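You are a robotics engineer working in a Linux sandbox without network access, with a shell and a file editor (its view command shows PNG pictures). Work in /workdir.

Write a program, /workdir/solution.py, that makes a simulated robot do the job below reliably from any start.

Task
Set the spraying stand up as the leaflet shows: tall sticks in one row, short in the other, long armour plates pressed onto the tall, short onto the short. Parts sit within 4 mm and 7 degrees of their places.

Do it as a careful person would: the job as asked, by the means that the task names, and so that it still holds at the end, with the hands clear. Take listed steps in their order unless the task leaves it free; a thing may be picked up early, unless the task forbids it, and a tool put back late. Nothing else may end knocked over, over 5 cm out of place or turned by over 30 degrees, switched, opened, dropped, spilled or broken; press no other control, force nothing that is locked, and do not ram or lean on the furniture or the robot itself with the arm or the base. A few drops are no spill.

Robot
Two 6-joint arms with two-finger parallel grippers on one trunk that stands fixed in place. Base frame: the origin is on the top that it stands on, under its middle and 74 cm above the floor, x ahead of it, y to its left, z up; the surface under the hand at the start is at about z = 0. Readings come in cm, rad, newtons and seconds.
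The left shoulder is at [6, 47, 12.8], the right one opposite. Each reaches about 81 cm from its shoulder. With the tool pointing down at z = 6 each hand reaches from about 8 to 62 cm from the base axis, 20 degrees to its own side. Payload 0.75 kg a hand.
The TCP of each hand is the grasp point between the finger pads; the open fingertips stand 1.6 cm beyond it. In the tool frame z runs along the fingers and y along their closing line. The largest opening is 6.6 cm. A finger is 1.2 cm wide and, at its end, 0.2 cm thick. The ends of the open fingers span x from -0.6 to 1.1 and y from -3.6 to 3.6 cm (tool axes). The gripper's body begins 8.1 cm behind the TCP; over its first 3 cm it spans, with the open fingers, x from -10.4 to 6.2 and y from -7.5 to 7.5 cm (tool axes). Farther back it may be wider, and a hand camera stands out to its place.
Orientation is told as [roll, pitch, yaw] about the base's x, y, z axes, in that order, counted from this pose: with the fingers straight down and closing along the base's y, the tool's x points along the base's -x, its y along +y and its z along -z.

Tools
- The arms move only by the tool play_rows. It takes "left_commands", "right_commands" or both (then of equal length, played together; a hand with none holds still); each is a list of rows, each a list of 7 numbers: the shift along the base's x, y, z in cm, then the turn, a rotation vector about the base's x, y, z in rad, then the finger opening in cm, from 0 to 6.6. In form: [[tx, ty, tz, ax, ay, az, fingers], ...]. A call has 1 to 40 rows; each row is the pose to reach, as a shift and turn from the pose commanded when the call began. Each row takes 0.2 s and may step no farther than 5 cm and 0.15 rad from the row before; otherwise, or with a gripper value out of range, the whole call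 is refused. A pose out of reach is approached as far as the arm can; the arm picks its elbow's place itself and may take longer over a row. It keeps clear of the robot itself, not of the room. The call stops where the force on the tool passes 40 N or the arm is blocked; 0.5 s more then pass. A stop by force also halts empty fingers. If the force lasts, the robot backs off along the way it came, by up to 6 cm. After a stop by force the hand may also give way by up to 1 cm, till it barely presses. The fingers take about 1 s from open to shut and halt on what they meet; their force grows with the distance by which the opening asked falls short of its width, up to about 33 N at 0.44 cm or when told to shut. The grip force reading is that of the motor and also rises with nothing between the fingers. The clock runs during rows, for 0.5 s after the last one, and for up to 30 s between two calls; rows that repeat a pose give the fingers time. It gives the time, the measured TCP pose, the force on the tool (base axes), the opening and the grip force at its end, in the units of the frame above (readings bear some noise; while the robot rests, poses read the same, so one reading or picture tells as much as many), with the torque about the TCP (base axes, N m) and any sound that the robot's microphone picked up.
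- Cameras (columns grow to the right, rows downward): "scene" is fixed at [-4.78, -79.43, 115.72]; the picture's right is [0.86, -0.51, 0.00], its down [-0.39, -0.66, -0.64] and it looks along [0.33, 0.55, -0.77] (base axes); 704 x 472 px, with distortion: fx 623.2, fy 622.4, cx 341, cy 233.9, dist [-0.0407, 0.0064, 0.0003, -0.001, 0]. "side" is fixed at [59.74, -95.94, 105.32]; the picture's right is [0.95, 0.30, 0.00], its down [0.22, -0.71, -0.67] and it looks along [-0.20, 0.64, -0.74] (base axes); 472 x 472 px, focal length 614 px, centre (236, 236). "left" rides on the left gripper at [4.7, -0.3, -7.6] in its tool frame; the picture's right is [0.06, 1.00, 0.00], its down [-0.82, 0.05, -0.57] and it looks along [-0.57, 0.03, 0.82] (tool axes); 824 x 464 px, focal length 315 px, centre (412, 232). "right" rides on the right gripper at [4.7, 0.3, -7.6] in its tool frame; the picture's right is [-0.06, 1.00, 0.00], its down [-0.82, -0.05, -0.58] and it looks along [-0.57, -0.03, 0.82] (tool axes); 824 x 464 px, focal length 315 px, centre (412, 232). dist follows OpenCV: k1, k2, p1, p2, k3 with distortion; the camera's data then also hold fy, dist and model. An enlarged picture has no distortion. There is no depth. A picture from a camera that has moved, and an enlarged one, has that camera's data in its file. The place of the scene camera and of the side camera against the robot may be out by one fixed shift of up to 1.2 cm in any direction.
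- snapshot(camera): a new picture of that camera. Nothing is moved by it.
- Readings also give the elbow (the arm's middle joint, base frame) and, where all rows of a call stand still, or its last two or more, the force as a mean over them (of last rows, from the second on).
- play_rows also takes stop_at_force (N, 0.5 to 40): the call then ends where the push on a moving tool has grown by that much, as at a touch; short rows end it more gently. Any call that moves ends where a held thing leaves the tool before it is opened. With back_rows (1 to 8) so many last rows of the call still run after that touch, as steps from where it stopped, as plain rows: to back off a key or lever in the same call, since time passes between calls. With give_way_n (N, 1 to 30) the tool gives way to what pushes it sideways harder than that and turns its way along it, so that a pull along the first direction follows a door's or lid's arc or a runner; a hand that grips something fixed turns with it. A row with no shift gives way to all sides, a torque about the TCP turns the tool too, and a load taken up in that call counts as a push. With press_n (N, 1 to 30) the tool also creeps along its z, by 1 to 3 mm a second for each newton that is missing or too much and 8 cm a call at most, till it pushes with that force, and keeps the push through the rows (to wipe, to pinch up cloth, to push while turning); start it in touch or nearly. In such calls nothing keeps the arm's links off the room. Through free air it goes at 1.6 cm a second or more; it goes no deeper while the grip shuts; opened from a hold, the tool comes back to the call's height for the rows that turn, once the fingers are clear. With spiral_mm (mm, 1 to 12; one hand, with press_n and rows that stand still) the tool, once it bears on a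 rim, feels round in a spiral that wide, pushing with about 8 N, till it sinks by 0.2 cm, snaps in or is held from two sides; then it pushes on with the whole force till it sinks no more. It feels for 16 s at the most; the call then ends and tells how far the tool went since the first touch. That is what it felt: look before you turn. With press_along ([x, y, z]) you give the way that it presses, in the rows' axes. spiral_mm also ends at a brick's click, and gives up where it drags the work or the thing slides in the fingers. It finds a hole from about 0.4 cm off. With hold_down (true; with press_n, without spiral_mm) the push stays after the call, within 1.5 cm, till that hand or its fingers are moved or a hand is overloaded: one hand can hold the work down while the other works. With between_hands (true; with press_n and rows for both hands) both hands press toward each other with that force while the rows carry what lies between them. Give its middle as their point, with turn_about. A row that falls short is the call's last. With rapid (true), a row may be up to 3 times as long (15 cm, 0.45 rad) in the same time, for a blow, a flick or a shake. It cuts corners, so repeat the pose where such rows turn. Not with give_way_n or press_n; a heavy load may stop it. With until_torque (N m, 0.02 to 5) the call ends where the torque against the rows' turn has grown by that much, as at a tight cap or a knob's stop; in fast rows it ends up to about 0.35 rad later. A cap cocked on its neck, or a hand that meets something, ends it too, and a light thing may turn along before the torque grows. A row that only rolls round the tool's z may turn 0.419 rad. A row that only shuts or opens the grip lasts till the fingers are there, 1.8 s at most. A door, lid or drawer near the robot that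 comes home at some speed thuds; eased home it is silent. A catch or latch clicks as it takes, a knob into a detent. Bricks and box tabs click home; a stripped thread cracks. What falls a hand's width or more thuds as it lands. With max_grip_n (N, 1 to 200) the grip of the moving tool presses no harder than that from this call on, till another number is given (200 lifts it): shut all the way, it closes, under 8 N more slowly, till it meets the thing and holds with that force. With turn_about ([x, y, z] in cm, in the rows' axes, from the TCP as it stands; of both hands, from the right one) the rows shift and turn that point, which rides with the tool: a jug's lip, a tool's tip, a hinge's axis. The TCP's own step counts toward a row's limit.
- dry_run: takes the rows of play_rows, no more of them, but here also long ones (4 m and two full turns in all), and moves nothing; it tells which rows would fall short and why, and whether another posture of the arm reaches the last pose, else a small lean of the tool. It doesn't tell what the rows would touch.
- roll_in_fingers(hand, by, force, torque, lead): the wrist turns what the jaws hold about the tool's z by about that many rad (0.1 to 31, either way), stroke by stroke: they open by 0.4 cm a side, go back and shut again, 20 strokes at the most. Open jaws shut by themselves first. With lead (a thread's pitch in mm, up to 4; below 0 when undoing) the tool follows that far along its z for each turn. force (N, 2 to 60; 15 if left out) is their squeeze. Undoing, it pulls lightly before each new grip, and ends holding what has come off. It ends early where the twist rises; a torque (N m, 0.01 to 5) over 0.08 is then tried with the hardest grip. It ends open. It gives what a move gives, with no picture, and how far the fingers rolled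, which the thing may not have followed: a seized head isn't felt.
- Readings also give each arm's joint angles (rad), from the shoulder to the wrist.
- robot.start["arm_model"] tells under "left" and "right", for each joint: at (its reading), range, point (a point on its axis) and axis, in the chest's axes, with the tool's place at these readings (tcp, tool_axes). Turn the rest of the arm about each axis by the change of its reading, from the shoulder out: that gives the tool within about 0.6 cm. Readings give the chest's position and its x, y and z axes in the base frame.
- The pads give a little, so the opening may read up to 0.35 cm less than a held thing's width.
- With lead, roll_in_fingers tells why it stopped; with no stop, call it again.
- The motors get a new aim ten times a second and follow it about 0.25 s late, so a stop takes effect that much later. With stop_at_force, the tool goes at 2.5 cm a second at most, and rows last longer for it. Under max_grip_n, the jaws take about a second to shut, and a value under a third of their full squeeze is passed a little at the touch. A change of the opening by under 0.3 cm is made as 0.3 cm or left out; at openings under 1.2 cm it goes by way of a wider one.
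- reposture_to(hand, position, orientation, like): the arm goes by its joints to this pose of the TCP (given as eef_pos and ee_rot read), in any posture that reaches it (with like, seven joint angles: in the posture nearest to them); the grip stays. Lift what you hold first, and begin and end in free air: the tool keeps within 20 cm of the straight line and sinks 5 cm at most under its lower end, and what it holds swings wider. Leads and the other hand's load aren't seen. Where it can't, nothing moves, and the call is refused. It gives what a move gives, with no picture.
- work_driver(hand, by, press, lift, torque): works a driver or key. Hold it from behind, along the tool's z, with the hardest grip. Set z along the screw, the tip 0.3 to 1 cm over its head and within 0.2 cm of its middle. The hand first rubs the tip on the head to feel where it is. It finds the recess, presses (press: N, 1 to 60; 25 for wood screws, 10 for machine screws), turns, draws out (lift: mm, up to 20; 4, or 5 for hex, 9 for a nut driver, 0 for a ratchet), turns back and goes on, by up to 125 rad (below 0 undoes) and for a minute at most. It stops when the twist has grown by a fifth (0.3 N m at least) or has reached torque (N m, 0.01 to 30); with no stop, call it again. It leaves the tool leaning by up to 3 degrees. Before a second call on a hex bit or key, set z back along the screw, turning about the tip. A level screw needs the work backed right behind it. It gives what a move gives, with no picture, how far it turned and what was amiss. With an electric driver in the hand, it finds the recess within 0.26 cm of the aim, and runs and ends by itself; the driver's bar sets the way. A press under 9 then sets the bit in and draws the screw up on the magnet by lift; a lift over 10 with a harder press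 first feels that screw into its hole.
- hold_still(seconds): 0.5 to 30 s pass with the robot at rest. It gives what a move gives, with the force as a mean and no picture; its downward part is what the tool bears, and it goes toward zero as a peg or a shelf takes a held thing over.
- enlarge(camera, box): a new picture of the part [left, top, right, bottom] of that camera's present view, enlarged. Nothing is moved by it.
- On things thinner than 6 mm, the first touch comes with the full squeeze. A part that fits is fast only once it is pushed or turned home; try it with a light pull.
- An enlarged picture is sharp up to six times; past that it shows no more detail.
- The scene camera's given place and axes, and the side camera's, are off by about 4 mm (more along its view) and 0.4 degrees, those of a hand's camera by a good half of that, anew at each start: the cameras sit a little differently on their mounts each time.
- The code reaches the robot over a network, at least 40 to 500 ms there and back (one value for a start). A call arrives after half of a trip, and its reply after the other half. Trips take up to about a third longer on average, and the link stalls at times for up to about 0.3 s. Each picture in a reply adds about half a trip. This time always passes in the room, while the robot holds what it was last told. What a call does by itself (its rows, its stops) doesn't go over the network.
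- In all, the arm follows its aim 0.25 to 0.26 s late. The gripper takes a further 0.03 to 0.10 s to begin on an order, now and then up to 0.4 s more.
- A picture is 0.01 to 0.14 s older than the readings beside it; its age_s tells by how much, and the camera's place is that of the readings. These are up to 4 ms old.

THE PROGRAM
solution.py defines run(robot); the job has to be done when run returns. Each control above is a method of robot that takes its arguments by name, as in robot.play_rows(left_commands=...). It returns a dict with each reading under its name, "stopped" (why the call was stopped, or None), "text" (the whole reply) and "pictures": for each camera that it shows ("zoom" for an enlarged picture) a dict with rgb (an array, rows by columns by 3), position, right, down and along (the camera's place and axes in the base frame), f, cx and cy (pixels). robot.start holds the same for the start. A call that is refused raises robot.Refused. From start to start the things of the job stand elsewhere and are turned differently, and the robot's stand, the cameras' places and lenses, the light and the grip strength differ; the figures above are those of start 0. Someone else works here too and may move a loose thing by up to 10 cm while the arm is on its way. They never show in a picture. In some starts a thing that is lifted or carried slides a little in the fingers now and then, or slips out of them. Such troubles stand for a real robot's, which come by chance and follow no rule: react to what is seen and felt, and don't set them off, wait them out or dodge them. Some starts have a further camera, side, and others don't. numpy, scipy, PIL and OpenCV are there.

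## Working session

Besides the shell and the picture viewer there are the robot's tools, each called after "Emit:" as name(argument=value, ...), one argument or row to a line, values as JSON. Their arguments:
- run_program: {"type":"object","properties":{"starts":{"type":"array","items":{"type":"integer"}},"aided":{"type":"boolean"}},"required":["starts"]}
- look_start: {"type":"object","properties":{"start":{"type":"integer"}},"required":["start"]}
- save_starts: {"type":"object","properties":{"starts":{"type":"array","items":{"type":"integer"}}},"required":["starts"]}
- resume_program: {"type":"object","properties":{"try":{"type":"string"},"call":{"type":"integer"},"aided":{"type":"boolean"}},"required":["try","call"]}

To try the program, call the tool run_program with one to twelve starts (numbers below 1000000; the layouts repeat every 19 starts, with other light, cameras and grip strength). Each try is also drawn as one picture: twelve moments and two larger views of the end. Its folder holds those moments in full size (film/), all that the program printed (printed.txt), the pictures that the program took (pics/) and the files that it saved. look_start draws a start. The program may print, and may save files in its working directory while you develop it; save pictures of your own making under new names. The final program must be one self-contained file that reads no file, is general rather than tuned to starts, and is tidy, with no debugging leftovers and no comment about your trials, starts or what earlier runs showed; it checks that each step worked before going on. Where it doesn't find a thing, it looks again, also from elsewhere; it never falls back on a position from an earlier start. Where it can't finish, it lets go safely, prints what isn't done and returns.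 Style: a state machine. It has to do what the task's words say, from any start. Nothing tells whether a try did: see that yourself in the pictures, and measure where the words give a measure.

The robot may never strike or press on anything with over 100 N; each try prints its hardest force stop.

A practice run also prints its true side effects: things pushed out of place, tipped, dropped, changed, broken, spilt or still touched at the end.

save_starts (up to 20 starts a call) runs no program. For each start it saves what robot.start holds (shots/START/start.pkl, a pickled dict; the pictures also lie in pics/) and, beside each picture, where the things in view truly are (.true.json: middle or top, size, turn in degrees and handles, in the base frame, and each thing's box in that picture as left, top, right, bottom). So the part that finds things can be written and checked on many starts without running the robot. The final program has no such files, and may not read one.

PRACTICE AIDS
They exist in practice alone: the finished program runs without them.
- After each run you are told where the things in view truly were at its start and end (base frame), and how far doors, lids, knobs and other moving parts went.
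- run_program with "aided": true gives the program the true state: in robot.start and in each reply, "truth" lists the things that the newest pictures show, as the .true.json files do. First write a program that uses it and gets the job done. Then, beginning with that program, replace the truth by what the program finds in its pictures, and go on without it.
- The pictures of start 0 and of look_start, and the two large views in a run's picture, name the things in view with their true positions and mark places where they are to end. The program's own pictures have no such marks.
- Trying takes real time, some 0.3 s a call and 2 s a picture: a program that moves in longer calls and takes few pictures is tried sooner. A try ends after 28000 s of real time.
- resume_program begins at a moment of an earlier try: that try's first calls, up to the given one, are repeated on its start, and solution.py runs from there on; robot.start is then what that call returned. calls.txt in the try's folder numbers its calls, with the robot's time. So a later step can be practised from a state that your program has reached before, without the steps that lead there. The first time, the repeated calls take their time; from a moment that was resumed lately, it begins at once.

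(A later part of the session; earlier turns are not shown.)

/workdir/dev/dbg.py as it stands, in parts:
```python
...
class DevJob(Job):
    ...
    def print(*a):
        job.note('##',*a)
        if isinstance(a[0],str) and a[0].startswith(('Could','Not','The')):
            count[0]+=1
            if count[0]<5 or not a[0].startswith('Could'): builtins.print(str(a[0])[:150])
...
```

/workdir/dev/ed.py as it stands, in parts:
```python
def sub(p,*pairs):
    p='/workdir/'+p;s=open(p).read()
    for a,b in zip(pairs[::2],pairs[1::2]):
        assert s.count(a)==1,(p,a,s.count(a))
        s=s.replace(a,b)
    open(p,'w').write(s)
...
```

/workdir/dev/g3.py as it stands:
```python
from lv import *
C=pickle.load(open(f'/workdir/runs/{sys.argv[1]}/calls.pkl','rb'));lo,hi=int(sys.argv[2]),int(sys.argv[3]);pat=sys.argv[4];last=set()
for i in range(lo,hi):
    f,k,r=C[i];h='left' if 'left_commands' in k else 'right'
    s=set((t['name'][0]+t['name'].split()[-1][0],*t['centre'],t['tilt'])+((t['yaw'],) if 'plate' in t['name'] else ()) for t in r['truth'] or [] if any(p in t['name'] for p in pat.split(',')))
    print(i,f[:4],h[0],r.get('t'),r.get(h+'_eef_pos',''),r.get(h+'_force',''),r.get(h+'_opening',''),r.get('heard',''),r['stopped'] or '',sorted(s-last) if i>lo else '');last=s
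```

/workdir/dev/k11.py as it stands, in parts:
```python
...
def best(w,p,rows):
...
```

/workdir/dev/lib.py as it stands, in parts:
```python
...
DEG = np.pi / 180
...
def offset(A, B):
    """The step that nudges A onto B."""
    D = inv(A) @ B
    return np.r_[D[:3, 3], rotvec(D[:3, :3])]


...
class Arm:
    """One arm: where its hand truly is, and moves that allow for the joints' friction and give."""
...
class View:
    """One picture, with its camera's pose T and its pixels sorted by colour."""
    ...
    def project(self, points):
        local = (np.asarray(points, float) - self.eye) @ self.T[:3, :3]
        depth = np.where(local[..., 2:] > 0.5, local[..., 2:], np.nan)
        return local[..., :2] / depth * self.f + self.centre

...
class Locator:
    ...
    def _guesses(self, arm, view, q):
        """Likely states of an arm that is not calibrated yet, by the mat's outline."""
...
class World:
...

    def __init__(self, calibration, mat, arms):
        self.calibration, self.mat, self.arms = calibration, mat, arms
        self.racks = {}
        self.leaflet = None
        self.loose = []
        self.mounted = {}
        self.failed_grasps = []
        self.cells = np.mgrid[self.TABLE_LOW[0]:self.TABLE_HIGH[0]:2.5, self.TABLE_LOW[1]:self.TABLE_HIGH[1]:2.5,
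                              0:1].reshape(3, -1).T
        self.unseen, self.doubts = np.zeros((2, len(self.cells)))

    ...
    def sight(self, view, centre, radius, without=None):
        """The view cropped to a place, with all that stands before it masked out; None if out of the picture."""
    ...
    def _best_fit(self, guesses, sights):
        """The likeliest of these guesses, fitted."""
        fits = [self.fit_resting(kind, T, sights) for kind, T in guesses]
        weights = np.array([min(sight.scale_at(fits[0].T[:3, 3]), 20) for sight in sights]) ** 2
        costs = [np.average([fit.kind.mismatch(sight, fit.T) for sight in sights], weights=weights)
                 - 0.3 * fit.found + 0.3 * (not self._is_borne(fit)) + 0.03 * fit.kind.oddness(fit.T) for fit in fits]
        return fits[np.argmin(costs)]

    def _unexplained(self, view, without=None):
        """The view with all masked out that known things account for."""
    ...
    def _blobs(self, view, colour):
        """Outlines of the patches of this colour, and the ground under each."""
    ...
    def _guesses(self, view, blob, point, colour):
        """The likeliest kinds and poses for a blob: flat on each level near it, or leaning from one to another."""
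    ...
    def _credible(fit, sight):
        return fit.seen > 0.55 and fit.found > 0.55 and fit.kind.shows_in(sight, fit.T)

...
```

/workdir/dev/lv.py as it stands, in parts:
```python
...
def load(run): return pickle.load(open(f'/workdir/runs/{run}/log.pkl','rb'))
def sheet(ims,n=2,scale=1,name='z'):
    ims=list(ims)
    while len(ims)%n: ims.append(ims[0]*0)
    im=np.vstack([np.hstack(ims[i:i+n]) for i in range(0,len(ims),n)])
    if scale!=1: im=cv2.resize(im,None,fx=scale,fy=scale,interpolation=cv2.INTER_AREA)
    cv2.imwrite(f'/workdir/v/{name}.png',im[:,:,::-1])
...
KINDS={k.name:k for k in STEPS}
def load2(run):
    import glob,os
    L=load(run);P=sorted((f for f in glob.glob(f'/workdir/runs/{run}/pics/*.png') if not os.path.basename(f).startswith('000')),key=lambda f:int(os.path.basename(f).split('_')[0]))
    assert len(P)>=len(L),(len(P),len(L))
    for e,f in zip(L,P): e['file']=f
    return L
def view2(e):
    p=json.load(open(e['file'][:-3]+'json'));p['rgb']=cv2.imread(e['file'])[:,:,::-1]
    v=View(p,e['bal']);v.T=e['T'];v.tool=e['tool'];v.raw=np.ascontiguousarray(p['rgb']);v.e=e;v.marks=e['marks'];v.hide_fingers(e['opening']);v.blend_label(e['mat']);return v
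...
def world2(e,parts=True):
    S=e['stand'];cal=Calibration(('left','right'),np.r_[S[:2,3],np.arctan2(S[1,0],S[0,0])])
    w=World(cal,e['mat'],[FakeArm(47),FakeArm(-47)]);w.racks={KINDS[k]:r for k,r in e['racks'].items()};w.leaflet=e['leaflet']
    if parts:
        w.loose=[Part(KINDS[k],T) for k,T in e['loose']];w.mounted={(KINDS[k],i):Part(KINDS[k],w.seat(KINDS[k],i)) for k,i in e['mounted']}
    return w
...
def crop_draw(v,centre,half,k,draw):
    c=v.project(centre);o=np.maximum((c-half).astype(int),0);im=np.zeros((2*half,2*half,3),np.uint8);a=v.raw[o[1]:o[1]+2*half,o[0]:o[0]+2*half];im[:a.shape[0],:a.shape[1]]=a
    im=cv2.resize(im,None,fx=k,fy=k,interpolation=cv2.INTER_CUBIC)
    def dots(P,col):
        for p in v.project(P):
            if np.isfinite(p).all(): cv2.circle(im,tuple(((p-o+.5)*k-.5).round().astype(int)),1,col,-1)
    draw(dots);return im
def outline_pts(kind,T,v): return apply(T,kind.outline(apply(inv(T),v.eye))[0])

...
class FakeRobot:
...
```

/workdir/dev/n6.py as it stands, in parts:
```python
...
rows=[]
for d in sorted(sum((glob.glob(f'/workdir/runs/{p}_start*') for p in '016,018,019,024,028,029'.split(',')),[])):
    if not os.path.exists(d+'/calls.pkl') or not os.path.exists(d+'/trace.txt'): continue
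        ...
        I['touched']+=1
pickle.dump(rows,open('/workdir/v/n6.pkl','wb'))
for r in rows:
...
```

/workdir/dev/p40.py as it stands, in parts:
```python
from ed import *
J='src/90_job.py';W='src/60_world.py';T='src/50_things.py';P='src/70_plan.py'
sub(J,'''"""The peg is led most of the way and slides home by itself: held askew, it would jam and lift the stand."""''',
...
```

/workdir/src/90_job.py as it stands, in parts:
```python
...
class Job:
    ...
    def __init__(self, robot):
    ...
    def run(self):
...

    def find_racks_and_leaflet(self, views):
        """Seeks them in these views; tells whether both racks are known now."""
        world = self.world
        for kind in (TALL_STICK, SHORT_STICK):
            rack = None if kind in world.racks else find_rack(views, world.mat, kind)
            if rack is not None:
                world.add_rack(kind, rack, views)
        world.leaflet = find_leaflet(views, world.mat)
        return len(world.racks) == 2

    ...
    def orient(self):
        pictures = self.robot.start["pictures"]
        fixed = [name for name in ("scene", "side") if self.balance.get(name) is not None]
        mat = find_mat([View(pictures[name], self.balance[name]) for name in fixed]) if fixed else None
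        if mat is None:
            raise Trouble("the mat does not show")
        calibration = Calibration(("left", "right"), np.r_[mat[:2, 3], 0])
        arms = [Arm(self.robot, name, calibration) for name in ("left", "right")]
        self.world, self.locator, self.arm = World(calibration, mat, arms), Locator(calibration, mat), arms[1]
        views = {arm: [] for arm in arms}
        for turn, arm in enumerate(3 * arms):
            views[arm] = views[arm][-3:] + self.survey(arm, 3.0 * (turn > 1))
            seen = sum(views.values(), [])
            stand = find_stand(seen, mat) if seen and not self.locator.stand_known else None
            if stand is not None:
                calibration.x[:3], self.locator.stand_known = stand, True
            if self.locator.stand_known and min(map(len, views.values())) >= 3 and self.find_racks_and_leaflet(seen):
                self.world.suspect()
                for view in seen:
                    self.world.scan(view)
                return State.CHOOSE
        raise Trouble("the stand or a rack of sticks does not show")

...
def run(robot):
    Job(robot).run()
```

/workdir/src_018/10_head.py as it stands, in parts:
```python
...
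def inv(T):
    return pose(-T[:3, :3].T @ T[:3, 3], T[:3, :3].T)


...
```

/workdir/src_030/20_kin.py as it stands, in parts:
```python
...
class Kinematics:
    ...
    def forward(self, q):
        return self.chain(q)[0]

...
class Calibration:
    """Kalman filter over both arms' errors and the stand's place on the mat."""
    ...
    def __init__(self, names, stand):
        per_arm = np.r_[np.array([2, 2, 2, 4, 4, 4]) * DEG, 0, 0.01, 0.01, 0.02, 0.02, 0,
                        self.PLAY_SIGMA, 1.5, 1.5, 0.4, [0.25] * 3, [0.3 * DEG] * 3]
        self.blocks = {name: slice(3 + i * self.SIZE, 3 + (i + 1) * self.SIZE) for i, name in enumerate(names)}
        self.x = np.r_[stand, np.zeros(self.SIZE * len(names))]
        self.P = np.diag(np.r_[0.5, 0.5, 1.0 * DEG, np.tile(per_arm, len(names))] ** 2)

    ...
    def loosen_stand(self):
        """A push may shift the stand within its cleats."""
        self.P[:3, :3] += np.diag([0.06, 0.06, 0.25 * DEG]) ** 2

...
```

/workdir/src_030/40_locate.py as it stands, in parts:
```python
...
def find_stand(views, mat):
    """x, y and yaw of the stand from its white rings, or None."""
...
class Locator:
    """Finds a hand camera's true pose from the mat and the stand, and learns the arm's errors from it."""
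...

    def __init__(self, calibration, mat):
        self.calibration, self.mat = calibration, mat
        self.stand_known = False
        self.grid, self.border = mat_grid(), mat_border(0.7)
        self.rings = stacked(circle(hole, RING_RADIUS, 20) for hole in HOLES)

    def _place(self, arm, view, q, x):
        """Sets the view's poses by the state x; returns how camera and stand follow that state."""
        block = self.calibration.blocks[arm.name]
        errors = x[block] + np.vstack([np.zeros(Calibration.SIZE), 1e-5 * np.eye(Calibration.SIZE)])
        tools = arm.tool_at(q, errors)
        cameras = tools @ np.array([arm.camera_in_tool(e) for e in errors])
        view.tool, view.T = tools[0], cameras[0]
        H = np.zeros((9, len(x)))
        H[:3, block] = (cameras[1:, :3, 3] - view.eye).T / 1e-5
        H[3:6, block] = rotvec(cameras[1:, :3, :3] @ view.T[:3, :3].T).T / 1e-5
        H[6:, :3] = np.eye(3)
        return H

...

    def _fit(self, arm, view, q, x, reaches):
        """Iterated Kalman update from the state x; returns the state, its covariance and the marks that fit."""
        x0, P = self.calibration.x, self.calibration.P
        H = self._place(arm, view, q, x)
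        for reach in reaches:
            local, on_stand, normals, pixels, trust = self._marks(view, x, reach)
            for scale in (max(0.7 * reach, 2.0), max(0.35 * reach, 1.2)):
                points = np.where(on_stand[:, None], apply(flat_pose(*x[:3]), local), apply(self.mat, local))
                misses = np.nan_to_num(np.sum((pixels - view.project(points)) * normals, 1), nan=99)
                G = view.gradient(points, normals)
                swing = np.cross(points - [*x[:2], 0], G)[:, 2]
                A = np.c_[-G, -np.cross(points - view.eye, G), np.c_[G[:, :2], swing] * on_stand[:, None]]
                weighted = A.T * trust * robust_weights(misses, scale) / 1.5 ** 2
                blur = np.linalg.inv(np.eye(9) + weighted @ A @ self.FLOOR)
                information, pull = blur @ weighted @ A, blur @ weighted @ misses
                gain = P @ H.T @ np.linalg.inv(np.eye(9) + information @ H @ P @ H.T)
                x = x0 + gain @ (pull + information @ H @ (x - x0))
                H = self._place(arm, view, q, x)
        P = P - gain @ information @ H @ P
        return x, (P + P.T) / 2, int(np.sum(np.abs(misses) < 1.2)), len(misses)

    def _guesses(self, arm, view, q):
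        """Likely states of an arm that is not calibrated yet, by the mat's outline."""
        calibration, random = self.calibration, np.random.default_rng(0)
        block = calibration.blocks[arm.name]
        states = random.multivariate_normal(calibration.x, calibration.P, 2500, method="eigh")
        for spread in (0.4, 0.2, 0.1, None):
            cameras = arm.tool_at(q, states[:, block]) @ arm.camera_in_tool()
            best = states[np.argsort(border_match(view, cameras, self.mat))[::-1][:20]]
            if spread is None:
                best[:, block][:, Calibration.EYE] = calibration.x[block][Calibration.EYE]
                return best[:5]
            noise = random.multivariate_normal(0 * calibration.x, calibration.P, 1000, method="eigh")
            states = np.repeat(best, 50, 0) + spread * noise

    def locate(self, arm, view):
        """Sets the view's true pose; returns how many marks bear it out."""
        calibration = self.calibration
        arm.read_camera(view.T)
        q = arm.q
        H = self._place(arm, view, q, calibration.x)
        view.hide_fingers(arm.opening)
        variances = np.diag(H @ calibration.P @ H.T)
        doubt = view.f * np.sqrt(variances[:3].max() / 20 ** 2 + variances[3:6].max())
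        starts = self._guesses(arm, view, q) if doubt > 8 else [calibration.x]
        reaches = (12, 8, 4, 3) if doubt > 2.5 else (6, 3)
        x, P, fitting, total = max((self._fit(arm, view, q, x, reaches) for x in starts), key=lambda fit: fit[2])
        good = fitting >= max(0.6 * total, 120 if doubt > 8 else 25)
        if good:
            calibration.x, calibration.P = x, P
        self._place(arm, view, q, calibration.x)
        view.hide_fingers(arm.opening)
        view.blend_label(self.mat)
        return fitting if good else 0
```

View /workdir/v/z.png

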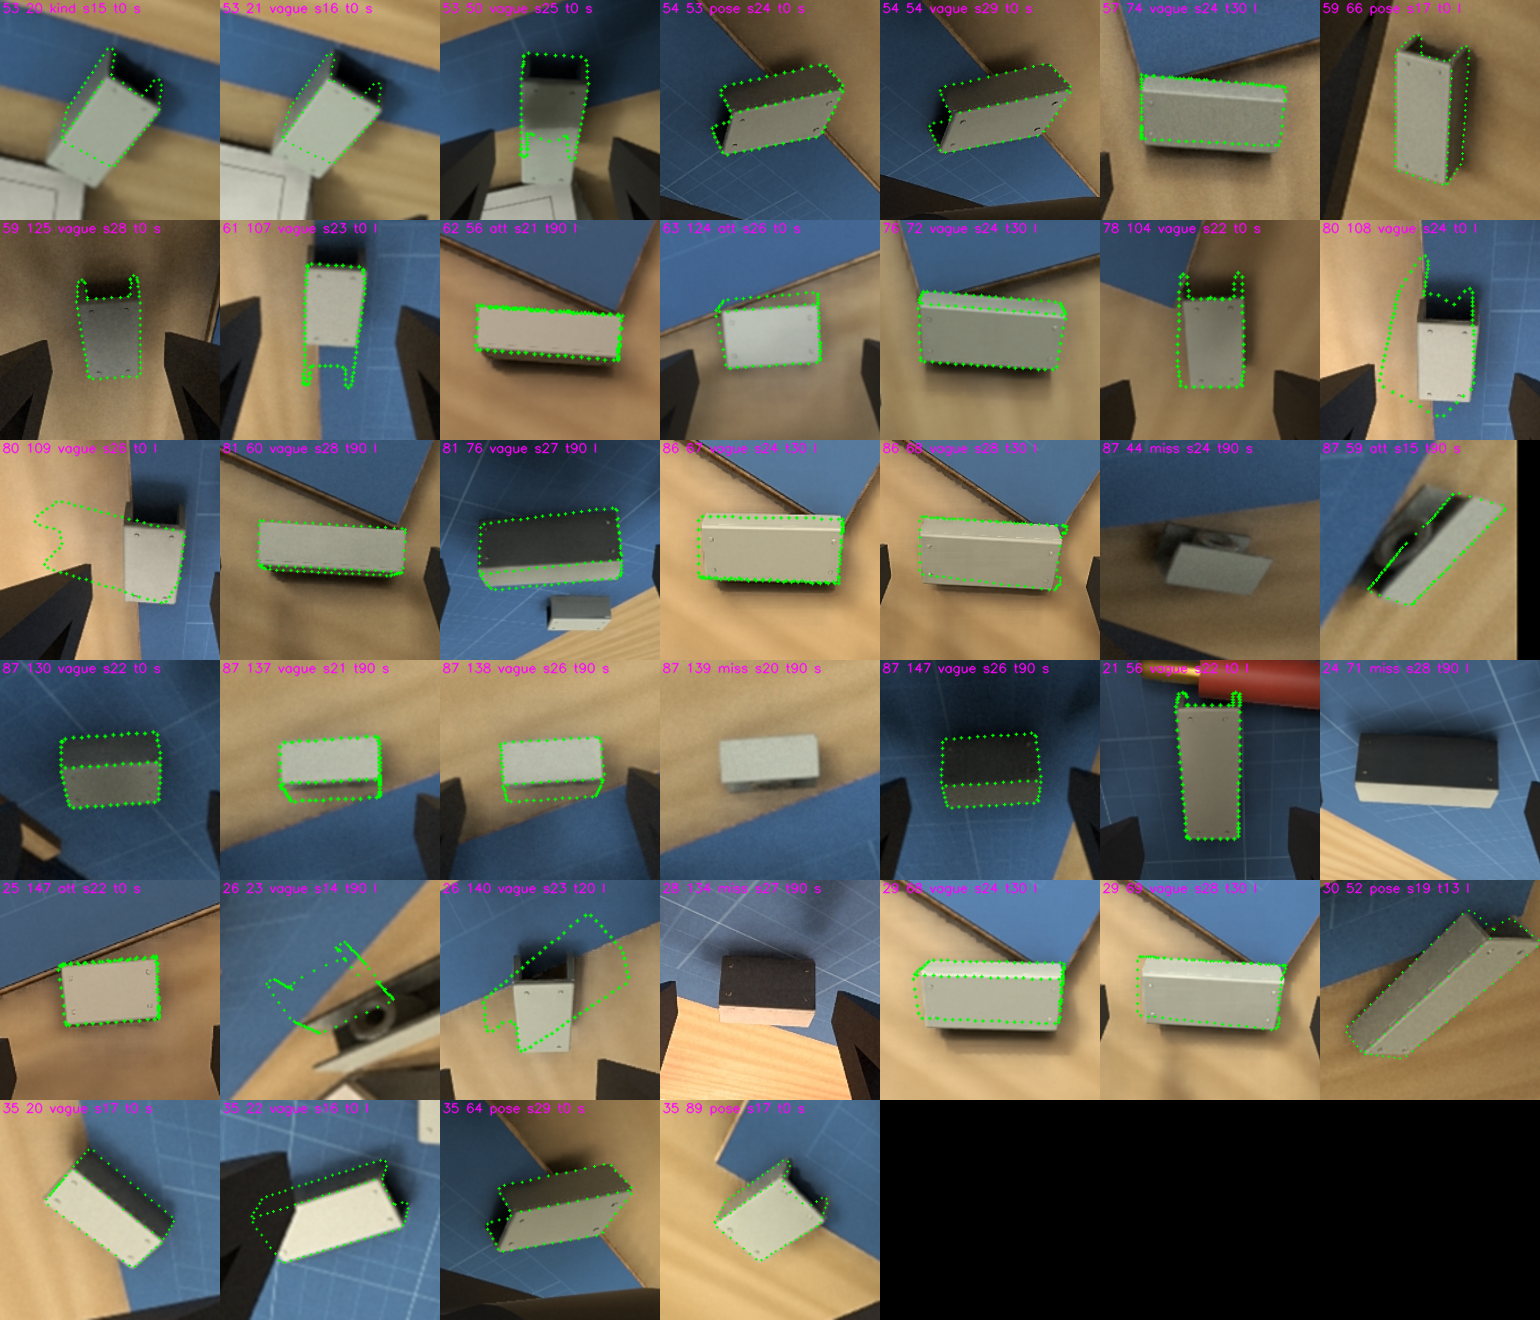

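```bash
cd /workdir/dev; cat > p41.py <<'EOF'
from ed import *
J='src/90_job.py';C='src/40_locate.py';K='src/20_kin.py'
sub(C,'''    def __init__(self, calibration, mat):
        self.calibration, self.mat = calibration, mat
        self.stand_known = False
''','''    def __init__(self, calibration, mat, arms):
        self.calibration, self.mat = calibration, mat
        self.stand_known = False
        self.slide = self._slide_covariance(arms)
''')
sub(C,'''    def _place(self, arm''','''    def _slide_covariance(self, arms):
        """If the mat is pushed along the table, both arms seem to shift and turn against it."""
        effects = np.zeros((len(self.calibration.x), 3))
        for arm in arms:
            x, y, _ = arm.kin.points[0] - self.mat[:3, 3]
            errors = effects[self.calibration.blocks[arm.name]]
            errors[Calibration.BASE][:2] = (1, 0, -y), (0, 1, x)
            errors[Calibration.OFFSET][0, 2] = arm.kin.signs[0]
        return effects @ np.diag([0.4, 0.4, 0.8 * DEG]) ** 2 @ effects.T

    def _place(self, arm''')
sub(C,'''    def _fit(self, arm, view, q, x, reaches):''','''    def _fit(self, arm, view, q, x, P, reaches):''',
'''        x0, P = self.calibration.x, self.calibration.P
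''','''        x0 = self.calibration.x
''',
'''                best[:, block][:, Calibration.EYE] = calibration.x[block][Calibration.EYE]
                return best[:5]
''','''                best[:, :3] = calibration.x[:3]
                best[:, block][:, Calibration.EYE] = calibration.x[block][Calibration.EYE]
                return [calibration.x, *best[:5]]
''',
'''        x, P, fitting, total = max((self._fit(arm, view, q, x, reaches) for x in starts), key=lambda fit: fit[2])
''','''        fit = max((self._fit(arm, view, q, x, calibration.P, reaches) for x in starts), key=lambda fit: fit[2])
        slid = self._fit(arm, view, q, calibration.x, calibration.P + self.slide, (24, 12, 6, 3))
        x, P, fitting, total = slid if slid[2] > 1.25 * fit[2] + 15 else fit
''')
sub(K,'np.r_[0.5, 0.5, 1.0 * DEG, np.tile','np.r_[0.2, 0.2, 1.0 * DEG, np.tile')
sub(J,'Locator(calibration, mat), arms[1]','Locator(calibration, mat, arms), arms[1]')
sub(J,'''            seen = sum(views.values(), [])
            stand = find_stand(seen, mat) if seen and not self.locator.stand_known else None
            if stand is not None:
                calibration.x[:3], self.locator.stand_known = stand, True
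            if self.locator.stand_known and min(map(len, views.values())) >= 3 and self.find_racks_and_leaflet(seen):
''','''            seen = sum(views.values(), [])
            if min(map(len, views.values())) >= 3 and self.find_fixtures(seen):
''')
sub(J,'''    def find_racks_and_leaflet(self, views):
        """Seeks them in these views; tells whether both racks are known now."""
        world = self.world
''','''    def find_fixtures(self, views):
        """Seeks the stand, the racks and the leaflet in these views; tells whether stand and racks are known now."""
        world = self.world
        if not self.locator.stand_known:
            stand = find_stand(views, world.mat)
            if stand is None:
                return False
            world.calibration.x[:3], self.locator.stand_known = stand, True
''')
EOF
python3 p41.py; ./build.sh dev/dbg.py dev/stop.py; cat > q6.py <<'EOF'
from lv import *
import multiprocessing as mp
def one(run):
    st=int(run.split('start')[1]);L=load2(run);mat=L[0]['mat'];cal=Calibration(('left','right'),np.r_[mat[:2,3],0]);r=FakeRobot(st)
    import glob
    for h in('left','right'): r.start['pictures'][h]=json.load(open(glob.glob(f'/workdir/runs/{run}/pics/000_{h}.json')[0])) if False else r.start['pictures'][h]
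    A={h:Arm(r,h,cal) for h in('left','right')};loc=Locator(cal,mat,A.values());out=[];V=[];f=loc._fit;rec=[]
    def spy(*a): x=f(*a);rec.append(x[2:]);return x
    loc._fit=spy
    for i,e in enumerate(L):
        p=json.load(open(e['file'][:-3]+'json'));p['rgb']=cv2.imread(e['file'])[:,:,::-1];v=View(p,e['bal']);a=A[e['arm']];a.q=e['q'];a.opening=e['opening']
        if a.looks==0: a.eye=inv(a.kin.forward(a.q))@v.T
        if e['state'] in('INSERT','CHECK'): cal.loosen_stand()
        rec.clear();m=loc.locate(a,v)
        if i<12: V.append(v)
        if i==11: s=find_stand(V,mat);cal.x[:3]=s;loc.stand_known=True;out.append(f'stand {s[:2]-L[-1]["stand"][:2,3]}')
        d=offset(e['T'],v.T);n=max(x[0] for x in rec[:-1])
        if rec[-1][0]>1.25*n+15 or np.linalg.norm(d[:3])>.25 or (i>130 and st==79): out.append(f"{i}{e['state'][:2]} old{e['marks']} new{m} {rec[-2:]} d{np.linalg.norm(d[:3]):.2f}")
    return run+' '+'\n    '.join(out[:16])
if __name__=='__main__':
    with mp.Pool(2) as P: print('\n'.join(P.map(one,sys.argv[1:],1)))
EOF
time python3 q6.py 030_start{79,85,82,84,76,87} 028_start{57,59}
```

```text
030_start79 stand [0.04 0.04]
    131RE old111 new187 [(106, 150), (187, 188)] d0.63
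    132AP old0 new232 [(232, 238), (233, 238)] d0.77
    133RE old0 new245 [(245, 246), (245, 246)] d0.77
    134SE old95 new171 [(171, 171), (171, 171)] d0.76
    135AP old55 new85 [(85, 87), (83, 87)] d0.64
    136RE old57 new87 [(87, 87), (85, 86)] d0.66
    137SE old202 new408 [(408, 409), (409, 410)] d0.29
    138AP old0 new54 [(54, 54), (54, 54)] d0.70
    139AP old54 new110 [(110, 110), (109, 109)] d0.88
    140AP old58 new92 [(92, 94), (92, 93)] d0.66
030_start85 stand [1.04 0.01]
030_start82 stand [0.04 0.12]
030_start84 stand [0.03 0.09]
030_start76 stand [0.03 0.12]
030_start87 stand [0.03 0.09]
028_start57 stand [0.05 0.1 ]
028_start59 stand [ 0.04 -0.03]
real	0m53.547s
user	1m38.605s
sys	0m1.722s
```

```bash
cd /workdir/dev; sed -n 42,98p ../runs/030_start76/trace.txt | grep -v "RELEASE\|ALIGN\|CHOOSE>SEARCH" | cut -c1-170; grep -h -B3 -A3 "##" ../runs/030_start8[02347]/trace.txt | grep -v "The stand\|INSPECT\|FINISH"| cut -c1-170 | head -70
```

```text
CHOOSE>APPROACH call 179-179 look 49 t None cpu 0.3 right long plate [34.11  4.67  1.44] up[-0.  0.  1.] w1.8 -> 1 cost 4.0 z[ 0.37 -0.1  -0.92]
APPROACH>GRIP call 179-182 look 50 t None cpu 0.9 
GRIP>CARRY call 182-190 look 51 t 350.5 cpu 0.6 
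CHECK>CHOOSE call 218-219 look 56 t None cpu 1.1 [-0.04 -0.03 -0.03  0.11  0.24  0.52]True
CHOOSE>APPROACH call 219-219 look 56 t None cpu 1.1 left long plate [24.56 23.52  1.44] up[ 0.   -0.01  1.  ] w1.8 -> [26.5   0.    1.45] cost 4.7 z[ 0.01  0.01 -1.  ]
## Could not hover over the part and measure it: the long plate does not show where it was
APPROACH>RECOVER call 219-222 look 57 t None cpu 0.2 
RECOVER>CHOOSE call 222-224 look 58 t None cpu 0.2 
SEARCH>CHOOSE call 224-226 look 59 t None cpu 0.3 [0, 1, 0, 0]
SEARCH>CHOOSE call 226-229 look 60 t None cpu 0.3 [0, 1, 0, 0]
SEARCH>CHOOSE call 229-231 look 61 t None cpu 0.3 [0, 1, 0, 0]
SEARCH>CHOOSE call 231-233 look 62 t None cpu 0.3 [0, 1, 0, 0]
SEARCH>CHOOSE call 233-235 look 63 t None cpu 0.6 [0, 1, 0, 0]
SEARCH>CHOOSE call 235-237 look 64 t None cpu 0.3 [0, 1, 0, 0]
SEARCH>CHOOSE call 237-239 look 65 t None cpu 0.3 [0, 1, 0, 0]
SEARCH>CHOOSE call 239-241 look 66 t None cpu 0.9 [0, 1, 0, 0]
SEARCH>CHOOSE call 241-243 look 67 t None cpu 0.6 [0, 1, 0, 0]
SEARCH>CHOOSE call 243-245 look 68 t None cpu 0.5 [0, 1, 0, 0]
SEARCH>CHOOSE call 245-247 look 69 t None cpu 0.3 [0, 1, 0, 0]
SEARCH>CHOOSE call 247-249 look 70 t None cpu 0.4 [0, 1, 0, 0]
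SEARCH>CHOOSE call 249-251 look 71 t None cpu 0.8 [0, 1, 0, 0]
SEARCH>CHOOSE call 251-254 look 72 t None cpu 0.4 [0, 1, 0, 0]
CHOOSE>APPROACH call 254-254 look 72 t None cpu 1.1 left long plate [47.61 31.58  1.05] up[0.02 0.56 0.83] w4.4 -> [26.5   0.    1.45] cost 5.9 z[-0.16 -0.42 -0.89]
APPROACH>GRIP call 254-258 look 73 t None cpu 1.6 
GRIP>CARRY call 258-263 look 74 t 490.7 cpu 1.7 
CHECK>CHOOSE call 272-273 look 77 t None cpu 0.3 
CHOOSE>APPROACH call 273-273 look 77 t None cpu 0.0 right long plate [25.94 -0.35  1.42] up[0. 0. 1.] w1.8 -> 0 cost 2.6 z[-0.  0. -1.]
APPROACH>GRIP call 273-276 look 78 t None cpu 0.7 
GRIP>CARRY call 276-286 look 79 t 535.5 cpu 0.4 
CHECK>CHOOSE call 316-317 look 84 t None cpu 0.3 [-0.02  0.    0.07  0.68 -0.04 -0.15]True
## Could not decide which part goes where next: no long plate is in sight and in reach
APPROACH>GRIP call 118-120 look 36 t None cpu 0.4 
GRIP>CARRY call 120-129 look 37 t 256.8 cpu 0.2 
CARRY>ALIGN call 129-131 look 38 t 260.6 cpu 0.2  hold [ 0.81 -0.02  2.91] found 0.88 seen 1.00 miss [0.19 3.04]
## Could not line the part up just above its place: the tall stick does not come over its place
ALIGN>RECOVER call 131-145 look 42 t 278.5 cpu 1.6  hold [ 0.85 -0.02  2.81] found 0.88 seen 1.00 miss [0.16 1.71]
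RECOVER>CARRY call 145-148 look 42 t 283.6 cpu 0.0  hold [ 0.85 -0.02  2.81] found 0.88 seen 1.00 miss [0.28 3.3 ]
CARRY>ALIGN call 148-150 look 43 t 285.7 cpu 0.2  hold [ 0.82 -0.02  2.86] found 0.93 seen 1.00 miss [0.36 2.23]
--
--
GRIP>CARRY call 187-193 look 54 t 334.9 cpu 1.5 
CARRY>ALIGN call 193-195 look 55 t 339.0 cpu 0.2  hold [0.11 0.03 1.29] found 0.93 seen 1.00 miss [0.17 2.3 ]
ALIGN>PRESS call 195-198 look 57 t None cpu 1.6  hold [0.09 0.04 1.3 ] found 0.88 seen 1.00 miss [0.13 1.15]
## Could not press a plate onto its stick: the long plate does not go onto its pin
PRESS>RECOVER call 198-210 look 58 t None cpu 0.3  hold [0.1  0.04 1.31] found 0.87 seen 1.00 miss [ 0.27 -0.72]
RECOVER>CARRY call 210-215 look 58 t 363.4 cpu 0.0  hold [0.1  0.04 1.31] found 0.87 seen 1.00 miss [0.25 2.59]
CARRY>ALIGN call 215-217 look 59 t 365.0 cpu 0.2  hold [0.1  0.05 1.32] found 0.91 seen 1.00 miss [0.19 2.42]
ALIGN>PRESS call 217-222 look 61 t None cpu 2.1  hold [0.13 0.05 1.42] found 0.88 seen 1.00 miss [0.11 1.  ]
## Could not press a plate onto its stick: the long plate does not go onto its pin
PRESS>RECOVER call 222-234 look 62 t None cpu 0.3  hold [0.11 0.06 1.28] found 0.80 seen 0.96 miss [ 0.62 -1.17]
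RECOVER>CARRY call 234-240 look 62 t 393.5 cpu 0.0  hold [0.11 0.06 1.28] found 0.80 seen 0.96 miss [0.51 2.3 ]
CARRY>ALIGN call 240-242 look 63 t 396.3 cpu 0.2  hold [0.1  0.05 1.31] found 0.93 seen 1.00 miss [0.18 3.29]
--
APPROACH>GRIP call 564-567 look 134 t None cpu 1.5 
GRIP>CARRY call 567-572 look 135 t 910.9 cpu 0.6 
CARRY>ALIGN call 572-574 look 136 t 915.0 cpu 0.1  hold [0.22 0.03 1.46] found 0.95 seen 1.00 miss [0.12 2.47]
## Could not line the part up just above its place: the short plate does not come over its place
ALIGN>RECOVER call 574-590 look 140 t 931.7 cpu 1.0  hold [0.23 0.03 1.39] found 0.91 seen 1.00 miss [0.16 1.26]
RECOVER>CARRY call 590-594 look 140 t 937.0 cpu 0.0  hold [0.23 0.03 1.39] found 0.91 seen 1.00 miss [0.39 3.34]
CARRY>ALIGN call 594-596 look 141 t 938.7 cpu 0.3  hold [0.22 0.02 1.39] found 0.90 seen 1.00 miss [0.37 2.38]
--
--
RELEASE>CHECK call 555-557 look 132 t 1061.1 cpu 0.0 
CHECK>CHOOSE call 557-558 look 133 t None cpu 0.5 [-0.14  0.01 -0.22  0.81 -1.01  1.24]True
CHOOSE>APPROACH call 558-558 look 133 t None cpu 0.3 right short plate [ 42.47 -40.4    1.22] up[0.34 0.1  0.93] w1.8 -> 7 cost 4.9 z[-0.16 -0.12 -0.98]
## Could not hover over the part and measure it: the short plate does not show where it was
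APPROACH>RECOVER call 558-561 look 134 t None cpu 0.1 
RECOVER>CHOOSE call 561-563 look 135 t None cpu 0.1 
CHOOSE>SEARCH call 563-563 look 135 t None cpu 0.0 
--
--
GRIP>CARRY call 568-573 look 128 t 921.2 cpu 0.5 
CARRY>ALIGN call 573-575 look 129 t 924.6 cpu 0.1  hold [ 0.16 -0.01  1.29] found 0.98 seen 1.00 miss [0.35 2.99]
ALIGN>PRESS call 575-584 look 132 t None cpu 1.1  hold [ 0.16 -0.01  1.27] found 1.00 seen 1.00 miss [0.07 0.86]
## Could not press a plate onto its stick: the right arm was stopped: stopped in row 4 (right hand): the force on the tool passed its limit at 40 N (the readings are from
PRESS>RECOVER call 584-585 look 132 t 936.0 cpu 0.0  hold [ 0.16 -0.01  1.27] found 1.00 seen 1.00 miss [0.28 0.31]
RECOVER>CARRY call 585-590 look 132 t 944.1 cpu 0.0  hold [ 0.16 -0.01  1.27] found 1.00 seen 1.00 miss [0.02 3.13]
CARRY>ALIGN call 590-592 look 133 t 945.6 cpu 0.1  hold [-0.18 -0.02  1.21] found 0.98 seen 1.00 miss [0.22 3.7 ]
--
--
CHECK>CHOOSE call 154-155 look 44 t None cpu 0.7 [ 0.03  0.03  0.03 -0.22 -0.28  0.1 ]False
CHOOSE>APPROACH call 155-155 look 44 t None cpu 0.6 right long plate [19.57 -1.47  1.15] up[0.25 0.04 0.97] w1.8 -> 1 cost 3.3 z[-0.14  0.05 -0.99]
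APPROACH>GRIP call 155-159 look 45 t None cpu 1.4 
## Could not close the fingers on the part: the long plate is not where it was
GRIP>RECOVER call 159-161 look 46 t None cpu 2.1 
RECOVER>CHOOSE call 161-164 look 47 t None cpu 0.3 
CHOOSE>APPROACH call 164-164 look 47 t None cpu 0.1 left long plate [52.33 37.4   1.22] up[0.22 0.1  0.97] w1.8 -> 1 cost 3.8 z[ 0.21 -0.23 -0.95]
--
CHECK>CHOOSE call 615-616 look 137 t None cpu 0.3 [ 0.    0.05  0.04 -0.02  0.71  0.21]True
CHOOSE>APPROACH call 616-616 look 137 t None cpu 1.2 right short plate [19.59 -7.74  0.88] up[ 0.    1.   -0.01] w3.0 -> [31.   -0.5   1.45] cost 9.1 z[-0.48  0.15 -0.86]
APPROACH>GRIP call 616-618 look 138 t None cpu 1.9 
## Could not close the fingers on the part: the short plate is not where it was
GRIP>RECOVER call 618-620 look 139 t None cpu 1.8 
RECOVER>CHOOSE call 620-623 look 140 t None cpu 0.1 
CHOOSE>APPROACH call 623-623 look 140 t None cpu 1.0 right short plate [19.84 -7.76  1.01] up[0.08 0.98 0.17] w3.0 -> [31.   -0.5   1.45] cost 9.9 z[-0.53  0.23 -0.82]
--
```

```bash
cd /workdir/dev; python3 - <<'EOF'
from lv import *
L=load2('030_start76');ims=[];c=np.array([31.5,24.11,1.43])
for i in list(range(56,72))+[84,85,86]:
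    e=L[i];v=view2(e);p=v.project(c)
    if not np.isfinite(p).all() or not(0<p[0]<824 and 0<p[1]<464): print(i,'out',end=' ');continue
    w=world2(e);rest=w._unexplained(v);msg=''
    for blob,point in w._blobs(rest,'grey'):
        if np.linalg.norm(point-c)<3:
            G=w._guesses(rest,blob,point,'grey');s=w.sight(v,point,3.0);msg+=f'G{len(G)}'
            if G and s is not None: f=w._best_fit(G,[s]);msg+=f' {f.kind.name[0]} {f.seen:.2f} {f.found:.2f} {w._credible(f,s):d}'
    im=crop_draw(v,c,55,2,lambda d:[d(outline_pts(KINDS[k],T,v),(255,0,0)) for k,T in e['loose']]);cv2.putText(im,f'{i} {msg}',(2,12),0,0.42,(255,0,255),1,cv2.LINE_AA);ims.append(im)
    print(i,[t['centre'] for t in e['truth'] if 'long' in t['name'] and abs(t['centre'][1]-24)<4],end=' ')
sheet(ims,6)
EOF
python3 g3.py 030_start82 195 212 "long,tall" | cut -c1-260
```

```text
56 [[32.5, 23.9, 1.5]] 57 [[32.5, 23.9, 1.5]] 58 out 59 out 60 out 61 out 62 out 63 [[32.5, 23.9, 1.5]] 64 out 65 out 66 out 67 out 68 out 69 out 70 out 71 out 84 [[32.4, 23.9, 1.5]] 85 out 86 [[32.4, 23.9, 1.5]] 195 snap r None      
196 play l 341.8 [39.03, 2.15, 13.28] [6.5, -8.7, 3.0] 1.7   [('lp', 39.2, 2.8, 12.4, 2, -90.0)]
197 snap r None      [('lp', 39.2, 2.8, 12.3, 2, -90.0)]
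198 play l 343.4 [39.11, 2.04, 12.9] [5.7, -9.0, 2.3] 1.7   [('lp', 39.3, 2.7, 12.0, 2, -90.0)]
199 play l 344.7 [39.1, 2.08, 12.47] [7.0, -8.9, 2.0] 1.7   [('lp', 39.3, 2.7, 11.6, 2, -90.0)]
200 play l 345.9 [39.07, 2.09, 11.92] [5.1, -7.4, 0.9] 1.7   [('lp', 39.2, 2.7, 11.0, 2, -90.0)]
201 play l 347.5 [39.14, 2.02, 12.54] [1.4, -1.3, -0.6] 1.7   [('lp', 39.3, 2.7, 11.6, 2, -90.0)]
202 play l 348.7 [39.18, 1.94, 13.04] [-3.4, 3.4, -4.8] 1.7   [('lp', 39.4, 2.6, 12.1, 1, -90.0)]
203 play l 350.0 [39.19, 1.92, 13.38] [-4.0, 5.1, -4.1] 1.7   [('lp', 39.4, 2.6, 12.5, 1, -90.0)]
204 play l 351.6 [39.09, 2.09, 12.77] [-4.3, 4.7, -3.6] 1.7   [('lp', 39.2, 2.8, 11.9, 2, -90.0)]
205 play l 352.8 [39.11, 2.04, 12.75] [5.1, -6.1, 2.5] 1.7   [('lp', 39.3, 2.7, 11.8, 2, -90.0)]
206 play l 354.0 [39.03, 2.12, 11.83] [7.5, -8.5, 1.0] 1.7   [('lp', 39.2, 2.8, 10.9, 2, -90.0)]
207 play l 355.2 [38.99, 2.3, 11.34] [-5.6, 7.0, -0.7] 1.7   [('lp', 39.1, 3.0, 10.4, 3, -90.0)]
208 play l 356.1 [39.01, 2.27, 11.35] [1.1, -2.0, -0.6] 1.7   [('lp', 39.2, 2.9, 10.4, 3, -90.0)]
209 snap r None      []
210 play l 358.1 [39.11, 2.14, 12.1] [-2.7, 4.3, -2.1] 1.7   [('lp', 39.3, 2.8, 11.2, 2, -90.0)]
211 play l 359.8 [39.16, 2.09, 13.14] [-5.7, 7.2, -4.3] 1.7   [('lp', 39.3, 2.7, 12.2, 2, -90.0)]
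```

View /workdir/v/z.png

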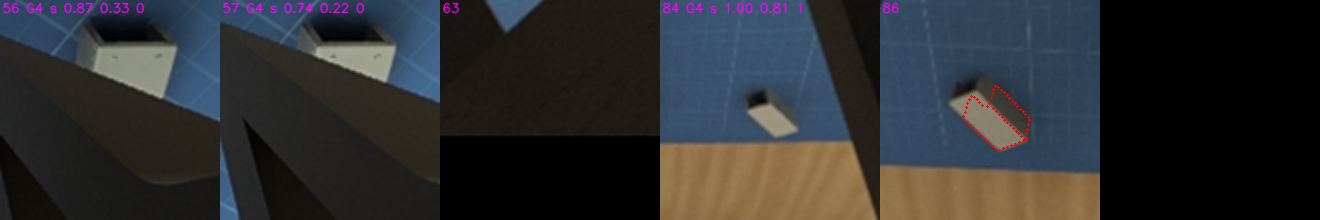

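```bash
cd /workdir/dev; sed "s/'016,018,019,024,028,029'/'030'/" n6.py > n6b.py; python3 n6b.py | cut -c1-200; cat g6.py; python3 g6.py 030
```

```text
{'run': '030_start77', 'J': 30.0, 'kind': 'l', 'dz': 0.0, 'tilt': 2, 'F': 3.0, 'spun': 0.0, 'touched': 0, 'call': 243}
{'run': '030_start77', 'J': 96.0, 'kind': 's', 'dz': 0.0, 'tilt': 3, 'F': 2.0, 'spun': 0.0, 'touched': 0, 'call': 456}
{'run': '030_start79', 'J': 17.0, 'kind': 'l', 'dz': 0.0, 'tilt': 3, 'F': 4.3, 'spun': 0.0, 'touched': 0, 'call': 178}
{'run': '030_start80', 'J': 85.0, 'kind': 'l', 'dz': 0.0, 'tilt': 3, 'F': -1.8, 'spun': 0.0, 'touched': 0, 'call': 250}
{'run': '030_start80', 'J': 17.0, 'kind': 'l', 'dz': 0.0, 'tilt': 0, 'F': 1.2, 'spun': 49.0, 'touched': 0, 'call': 288}
{'run': '030_start82', 'J': 139.0, 'kind': 'l', 'dz': 0.1, 'tilt': 2, 'F': 1.3, 'spun': 0.0, 'touched': 0, 'call': 166}
{'run': '030_start84', 'J': 163.0, 'kind': 's', 'dz': 0.0, 'tilt': 2, 'F': 7.1, 'spun': 0.0, 'touched': 0, 'call': 508}
{'run': '030_start84', 'J': 45.0, 'kind': 's', 'dz': 0.0, 'tilt': 2, 'F': 5.4, 'spun': 85.0, 'touched': 0, 'call': 584}
{'run': '030_start86', 'J': 135.0, 'kind': 's', 'dz': 0.0, 'tilt': 2, 'F': -2.7, 'spun': 0.0, 'touched': 0, 'call': 524}
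{'run': '030_start87', 'J': 53.0, 'kind': 'l', 'dz': 0.0, 'tilt': 3, 'F': 1.0, 'spun': 0.0, 'touched': 0, 'call': 227}
touched {0: (10, 86), 1: (0, 1)}
spun {False: (8, 66), True: (2, 20)}
dz {0.0: (7, 63), 0.1: (1, 3)}
tilt {0: (0, 13), 1: (0, 11), 2: (4, 18), 3: (4, 24)}
F {-6: (0, 3), -3: (2, 14), 0: (3, 22), 3: (2, 25), 6: (1, 2)}
from lv import *
import re,glob,os
rows=[]
for d in sorted(sum((glob.glob(f'/workdir/runs/{p}_start*') for p in sys.argv[1].split(',')),[])):
    if not os.path.exists(d+'/calls.pkl'): continue
    C=pickle.load(open(d+'/calls.pkl','rb'));L=pickle.load(open(d+'/log.pkl','rb'))
    if not L or not C[5][2].get('truth'): continue
    S=L[min(len(L)-1,30)]['stand']
    state={}
    for l in open(d+'/trace.txt'):
        m=re.match(r'(\w+)>\w+ call (\d+)-(\d+)',l)
        if m:
            for i in range(int(m[2]),int(m[3])): state[i]=(m[1],i-int(m[2]))
    prev=None
    for i,(f,k,r) in enumerate(C):
        T=r.get('truth')
        if not T or f!='play_rows': continue
        st=[t for t in T if 'stick' in t['name'] and t['centre'][2] in(6.5,5.0,6.4,4.9) and abs(apply(inv(S),t['centre'])[1])<10 and abs(apply(inv(S),t['centre'])[0])<4]
        h='left' if 'left_commands' in k else 'right';tcp=np.array(r[h+'_eef_pos'])
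        if prev:
            J=[]
            for t in prev:
                if np.linalg.norm((t['centre']-tcp)[:2])<2.8: continue
                u=min([u for u in T if u['name']==t['name']] or [t],key=lambda u:np.linalg.norm(np.subtract(u['centre'],t['centre'])))
                if np.linalg.norm(np.subtract(u['centre'],t['centre']))<0.8: J.append(abs((u['yaw']-t['yaw']+180)%360-180))
            if J and max(J)>12:
                print(d[-11:],i,state.get(i),h[0],'tcp in stand',apply(inv(S),tcp).round(1),'F',r[h+'_force'],'J',np.int_(J),r.get('heard',''))
        prev=st
030_start77 245 ('PRESS', 2) r tcp in stand [ 2.5 -9.2 12.7] F [6.3, 6.0, 8.5] J [30  1  1] 
030_start77 456 ('PRESS', 0) r tcp in stand [-2.6  6.6 10. ] F [9.8, 12.1, 1.9] J [ 8  0  6  4 16 80 96] 
030_start77 457 ('PRESS', 1) r tcp in stand [-2.6  6.7  9.8] F [8.7, 11.3, 1.3] J [15  0  0  2 29 72  8] 
030_start79 180 ('PRESS', 2) l tcp in stand [ 2.   1.7 12.3] F [5.9, -4.2, 2.0] J [17 10  8] 
030_start80 252 ('PRESS', 2) r tcp in stand [ 2.6 -3.1 12.8] F [2.0, 1.9, -1.4] J [ 5 56 36] 
030_start80 253 ('PRESS', 3) r tcp in stand [ 2.6 -3.  12.7] F [11.1, 9.7, 4.4] J [ 2 16 85] 
030_start80 291 ('PRESS', 3) l tcp in stand [ 2.5  3.2 11.9] F [10.5, -11.7, 4.6] J [ 4  5 17] 
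030_start82 167 ('PRESS', 1) r tcp in stand [ 3.2 -2.7 12.3] F [0.8, 0.9, 8.7] J [ 19 139  43] 
030_start82 168 ('PRESS', 2) r tcp in stand [ 3.2 -2.7 12.2] F [7.6, 7.5, 10.4] J [19] 
030_start84 511 ('PRESS', 3) r tcp in stand [-2.3  2.2  9.7] F [6.3, 8.4, 9.2] J [ 16   5   7   4 163  28 114] 
030_start84 512 ('PRESS', 4) r tcp in stand [-2.3  2.1 10. ] F [-4.0, -3.6, -1.2] J [  1   0  41   3 163 113] 
030_start84 584 ('PRESS', 0) r tcp in stand [-2.7 -8.6  9.8] F [-3.0, -4.2, -2.4] J [ 2  3  4  3  3  2 45] 
030_start86 525 ('PRESS', 1) r tcp in stand [-2.9  3.6 10.1] F [8.0, 10.8, 1.6] J [ 4  6 19  7  3 78 52] 
030_start86 526 ('PRESS', 2) r tcp in stand [-2.9  3.6 10. ] F [9.3, 12.8, 5.1] J [ 10   1   7   1  18 106] 
```

```bash
cd /workdir/dev; sed "s/'016,018,019,024,028,029'/'016,018,019,024,028,029,030'/" n6.py > n6b.py; python3 n6b.py >/dev/null; python3 - <<'EOF'
from lv import *
import collections
R=[r for r in pickle.load(open('/workdir/v/n6.pkl','rb')) if not r['touched']]
print(R[0]['own'],R[0]['pl'])
def tab(name,f,RR=R): print(name,{v:(sum(r['J']>3 for r in RR if f(r)==v),sum(f(r)==v for r in RR)) for v in sorted({f(r) for r in RR})})
tab('run',lambda r:r['run'][:3]);tab('owntilt',lambda r:r['own']['tilt']);tab('ownz',lambda r:r['own']['centre'][2]);tab('kind',lambda r:r['kind'])
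tab('miss',lambda r:round(np.linalg.norm(np.subtract(r['own']['centre'],r['pl']['centre'])[:2]),1));tab('pltilt',lambda r:r['pl']['tilt'])
tab('start',lambda r:r['run'][1:3]+r['run'][-2:],[r for r in R if r['run'][:3] in('028','030')])
tab('yaw',lambda r:int(r['own']['yaw']%45//5))
EOF
```

```text
{'name': 'tall painting stick', 'centre': [44.2, 3.2, 6.5], 'size': [1.2, 1.2, 9.9], 'yaw': -105.0, 'tilt': 0, 'foot_top_z': [1.5, 11.4]} {'name': 'long bent armour plate', 'centre': [44.2, 3.0, 13.4], 'size': [4.4, 1.8, 1.3], 'yaw': 90.0, 'tilt': 2, 'foot_top_z': [12.7, 14.1]}
run {'/01': (2, 38), '/02': (0, 4), '018': (4, 89), '019': (3, 30), '024': (1, 35), '028': (4, 89), '029': (6, 52), '030': (10, 86)}
owntilt {0: (30, 421), 1: (0, 1), 6: (0, 1)}
ownz {5.0: (13, 166), 6.5: (17, 257)}
kind {'l': (17, 257), 's': (13, 166)}
miss {np.float64(0.0): (5, np.int64(76)), np.float64(0.1): (23, np.int64(286)), np.float64(0.2): (2, np.int64(60)), np.float64(0.3): (0, np.int64(1))}
pltilt {0: (6, 68), 1: (13, 234), 2: (8, 96), 3: (1, 16), 4: (2, 4), 5: (0, 2), 6: (0, 1), 7: (0, 2)}
start {'2852': (1, 5), '2853': (0, 8), '2854': (0, 4), '2855': (0, 8), '2856': (1, 8), '2857': (0, 8), '2858': (0, 8), '2859': (2, 8), '2860': (0, 8), '2861': (0, 8), '2862': (0, 8), '2863': (0, 8), '3076': (0, 8), '3077': (2, 8), '3078': (0, 8), '3079': (1, 6), '3080': (2, 8), '3081': (0, 8), '3082': (1, 8), '3083': (0, 8), '3084': (2, 8), '3086': (1, 8), '3087': (1, 8)}
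yaw {0: (2, 71), 1: (1, 17), 2: (3, 17), 3: (8, 124), 4: (2, 19), 5: (4, 43), 6: (4, 93), 7: (1, 13), 8: (5, 26)}
```

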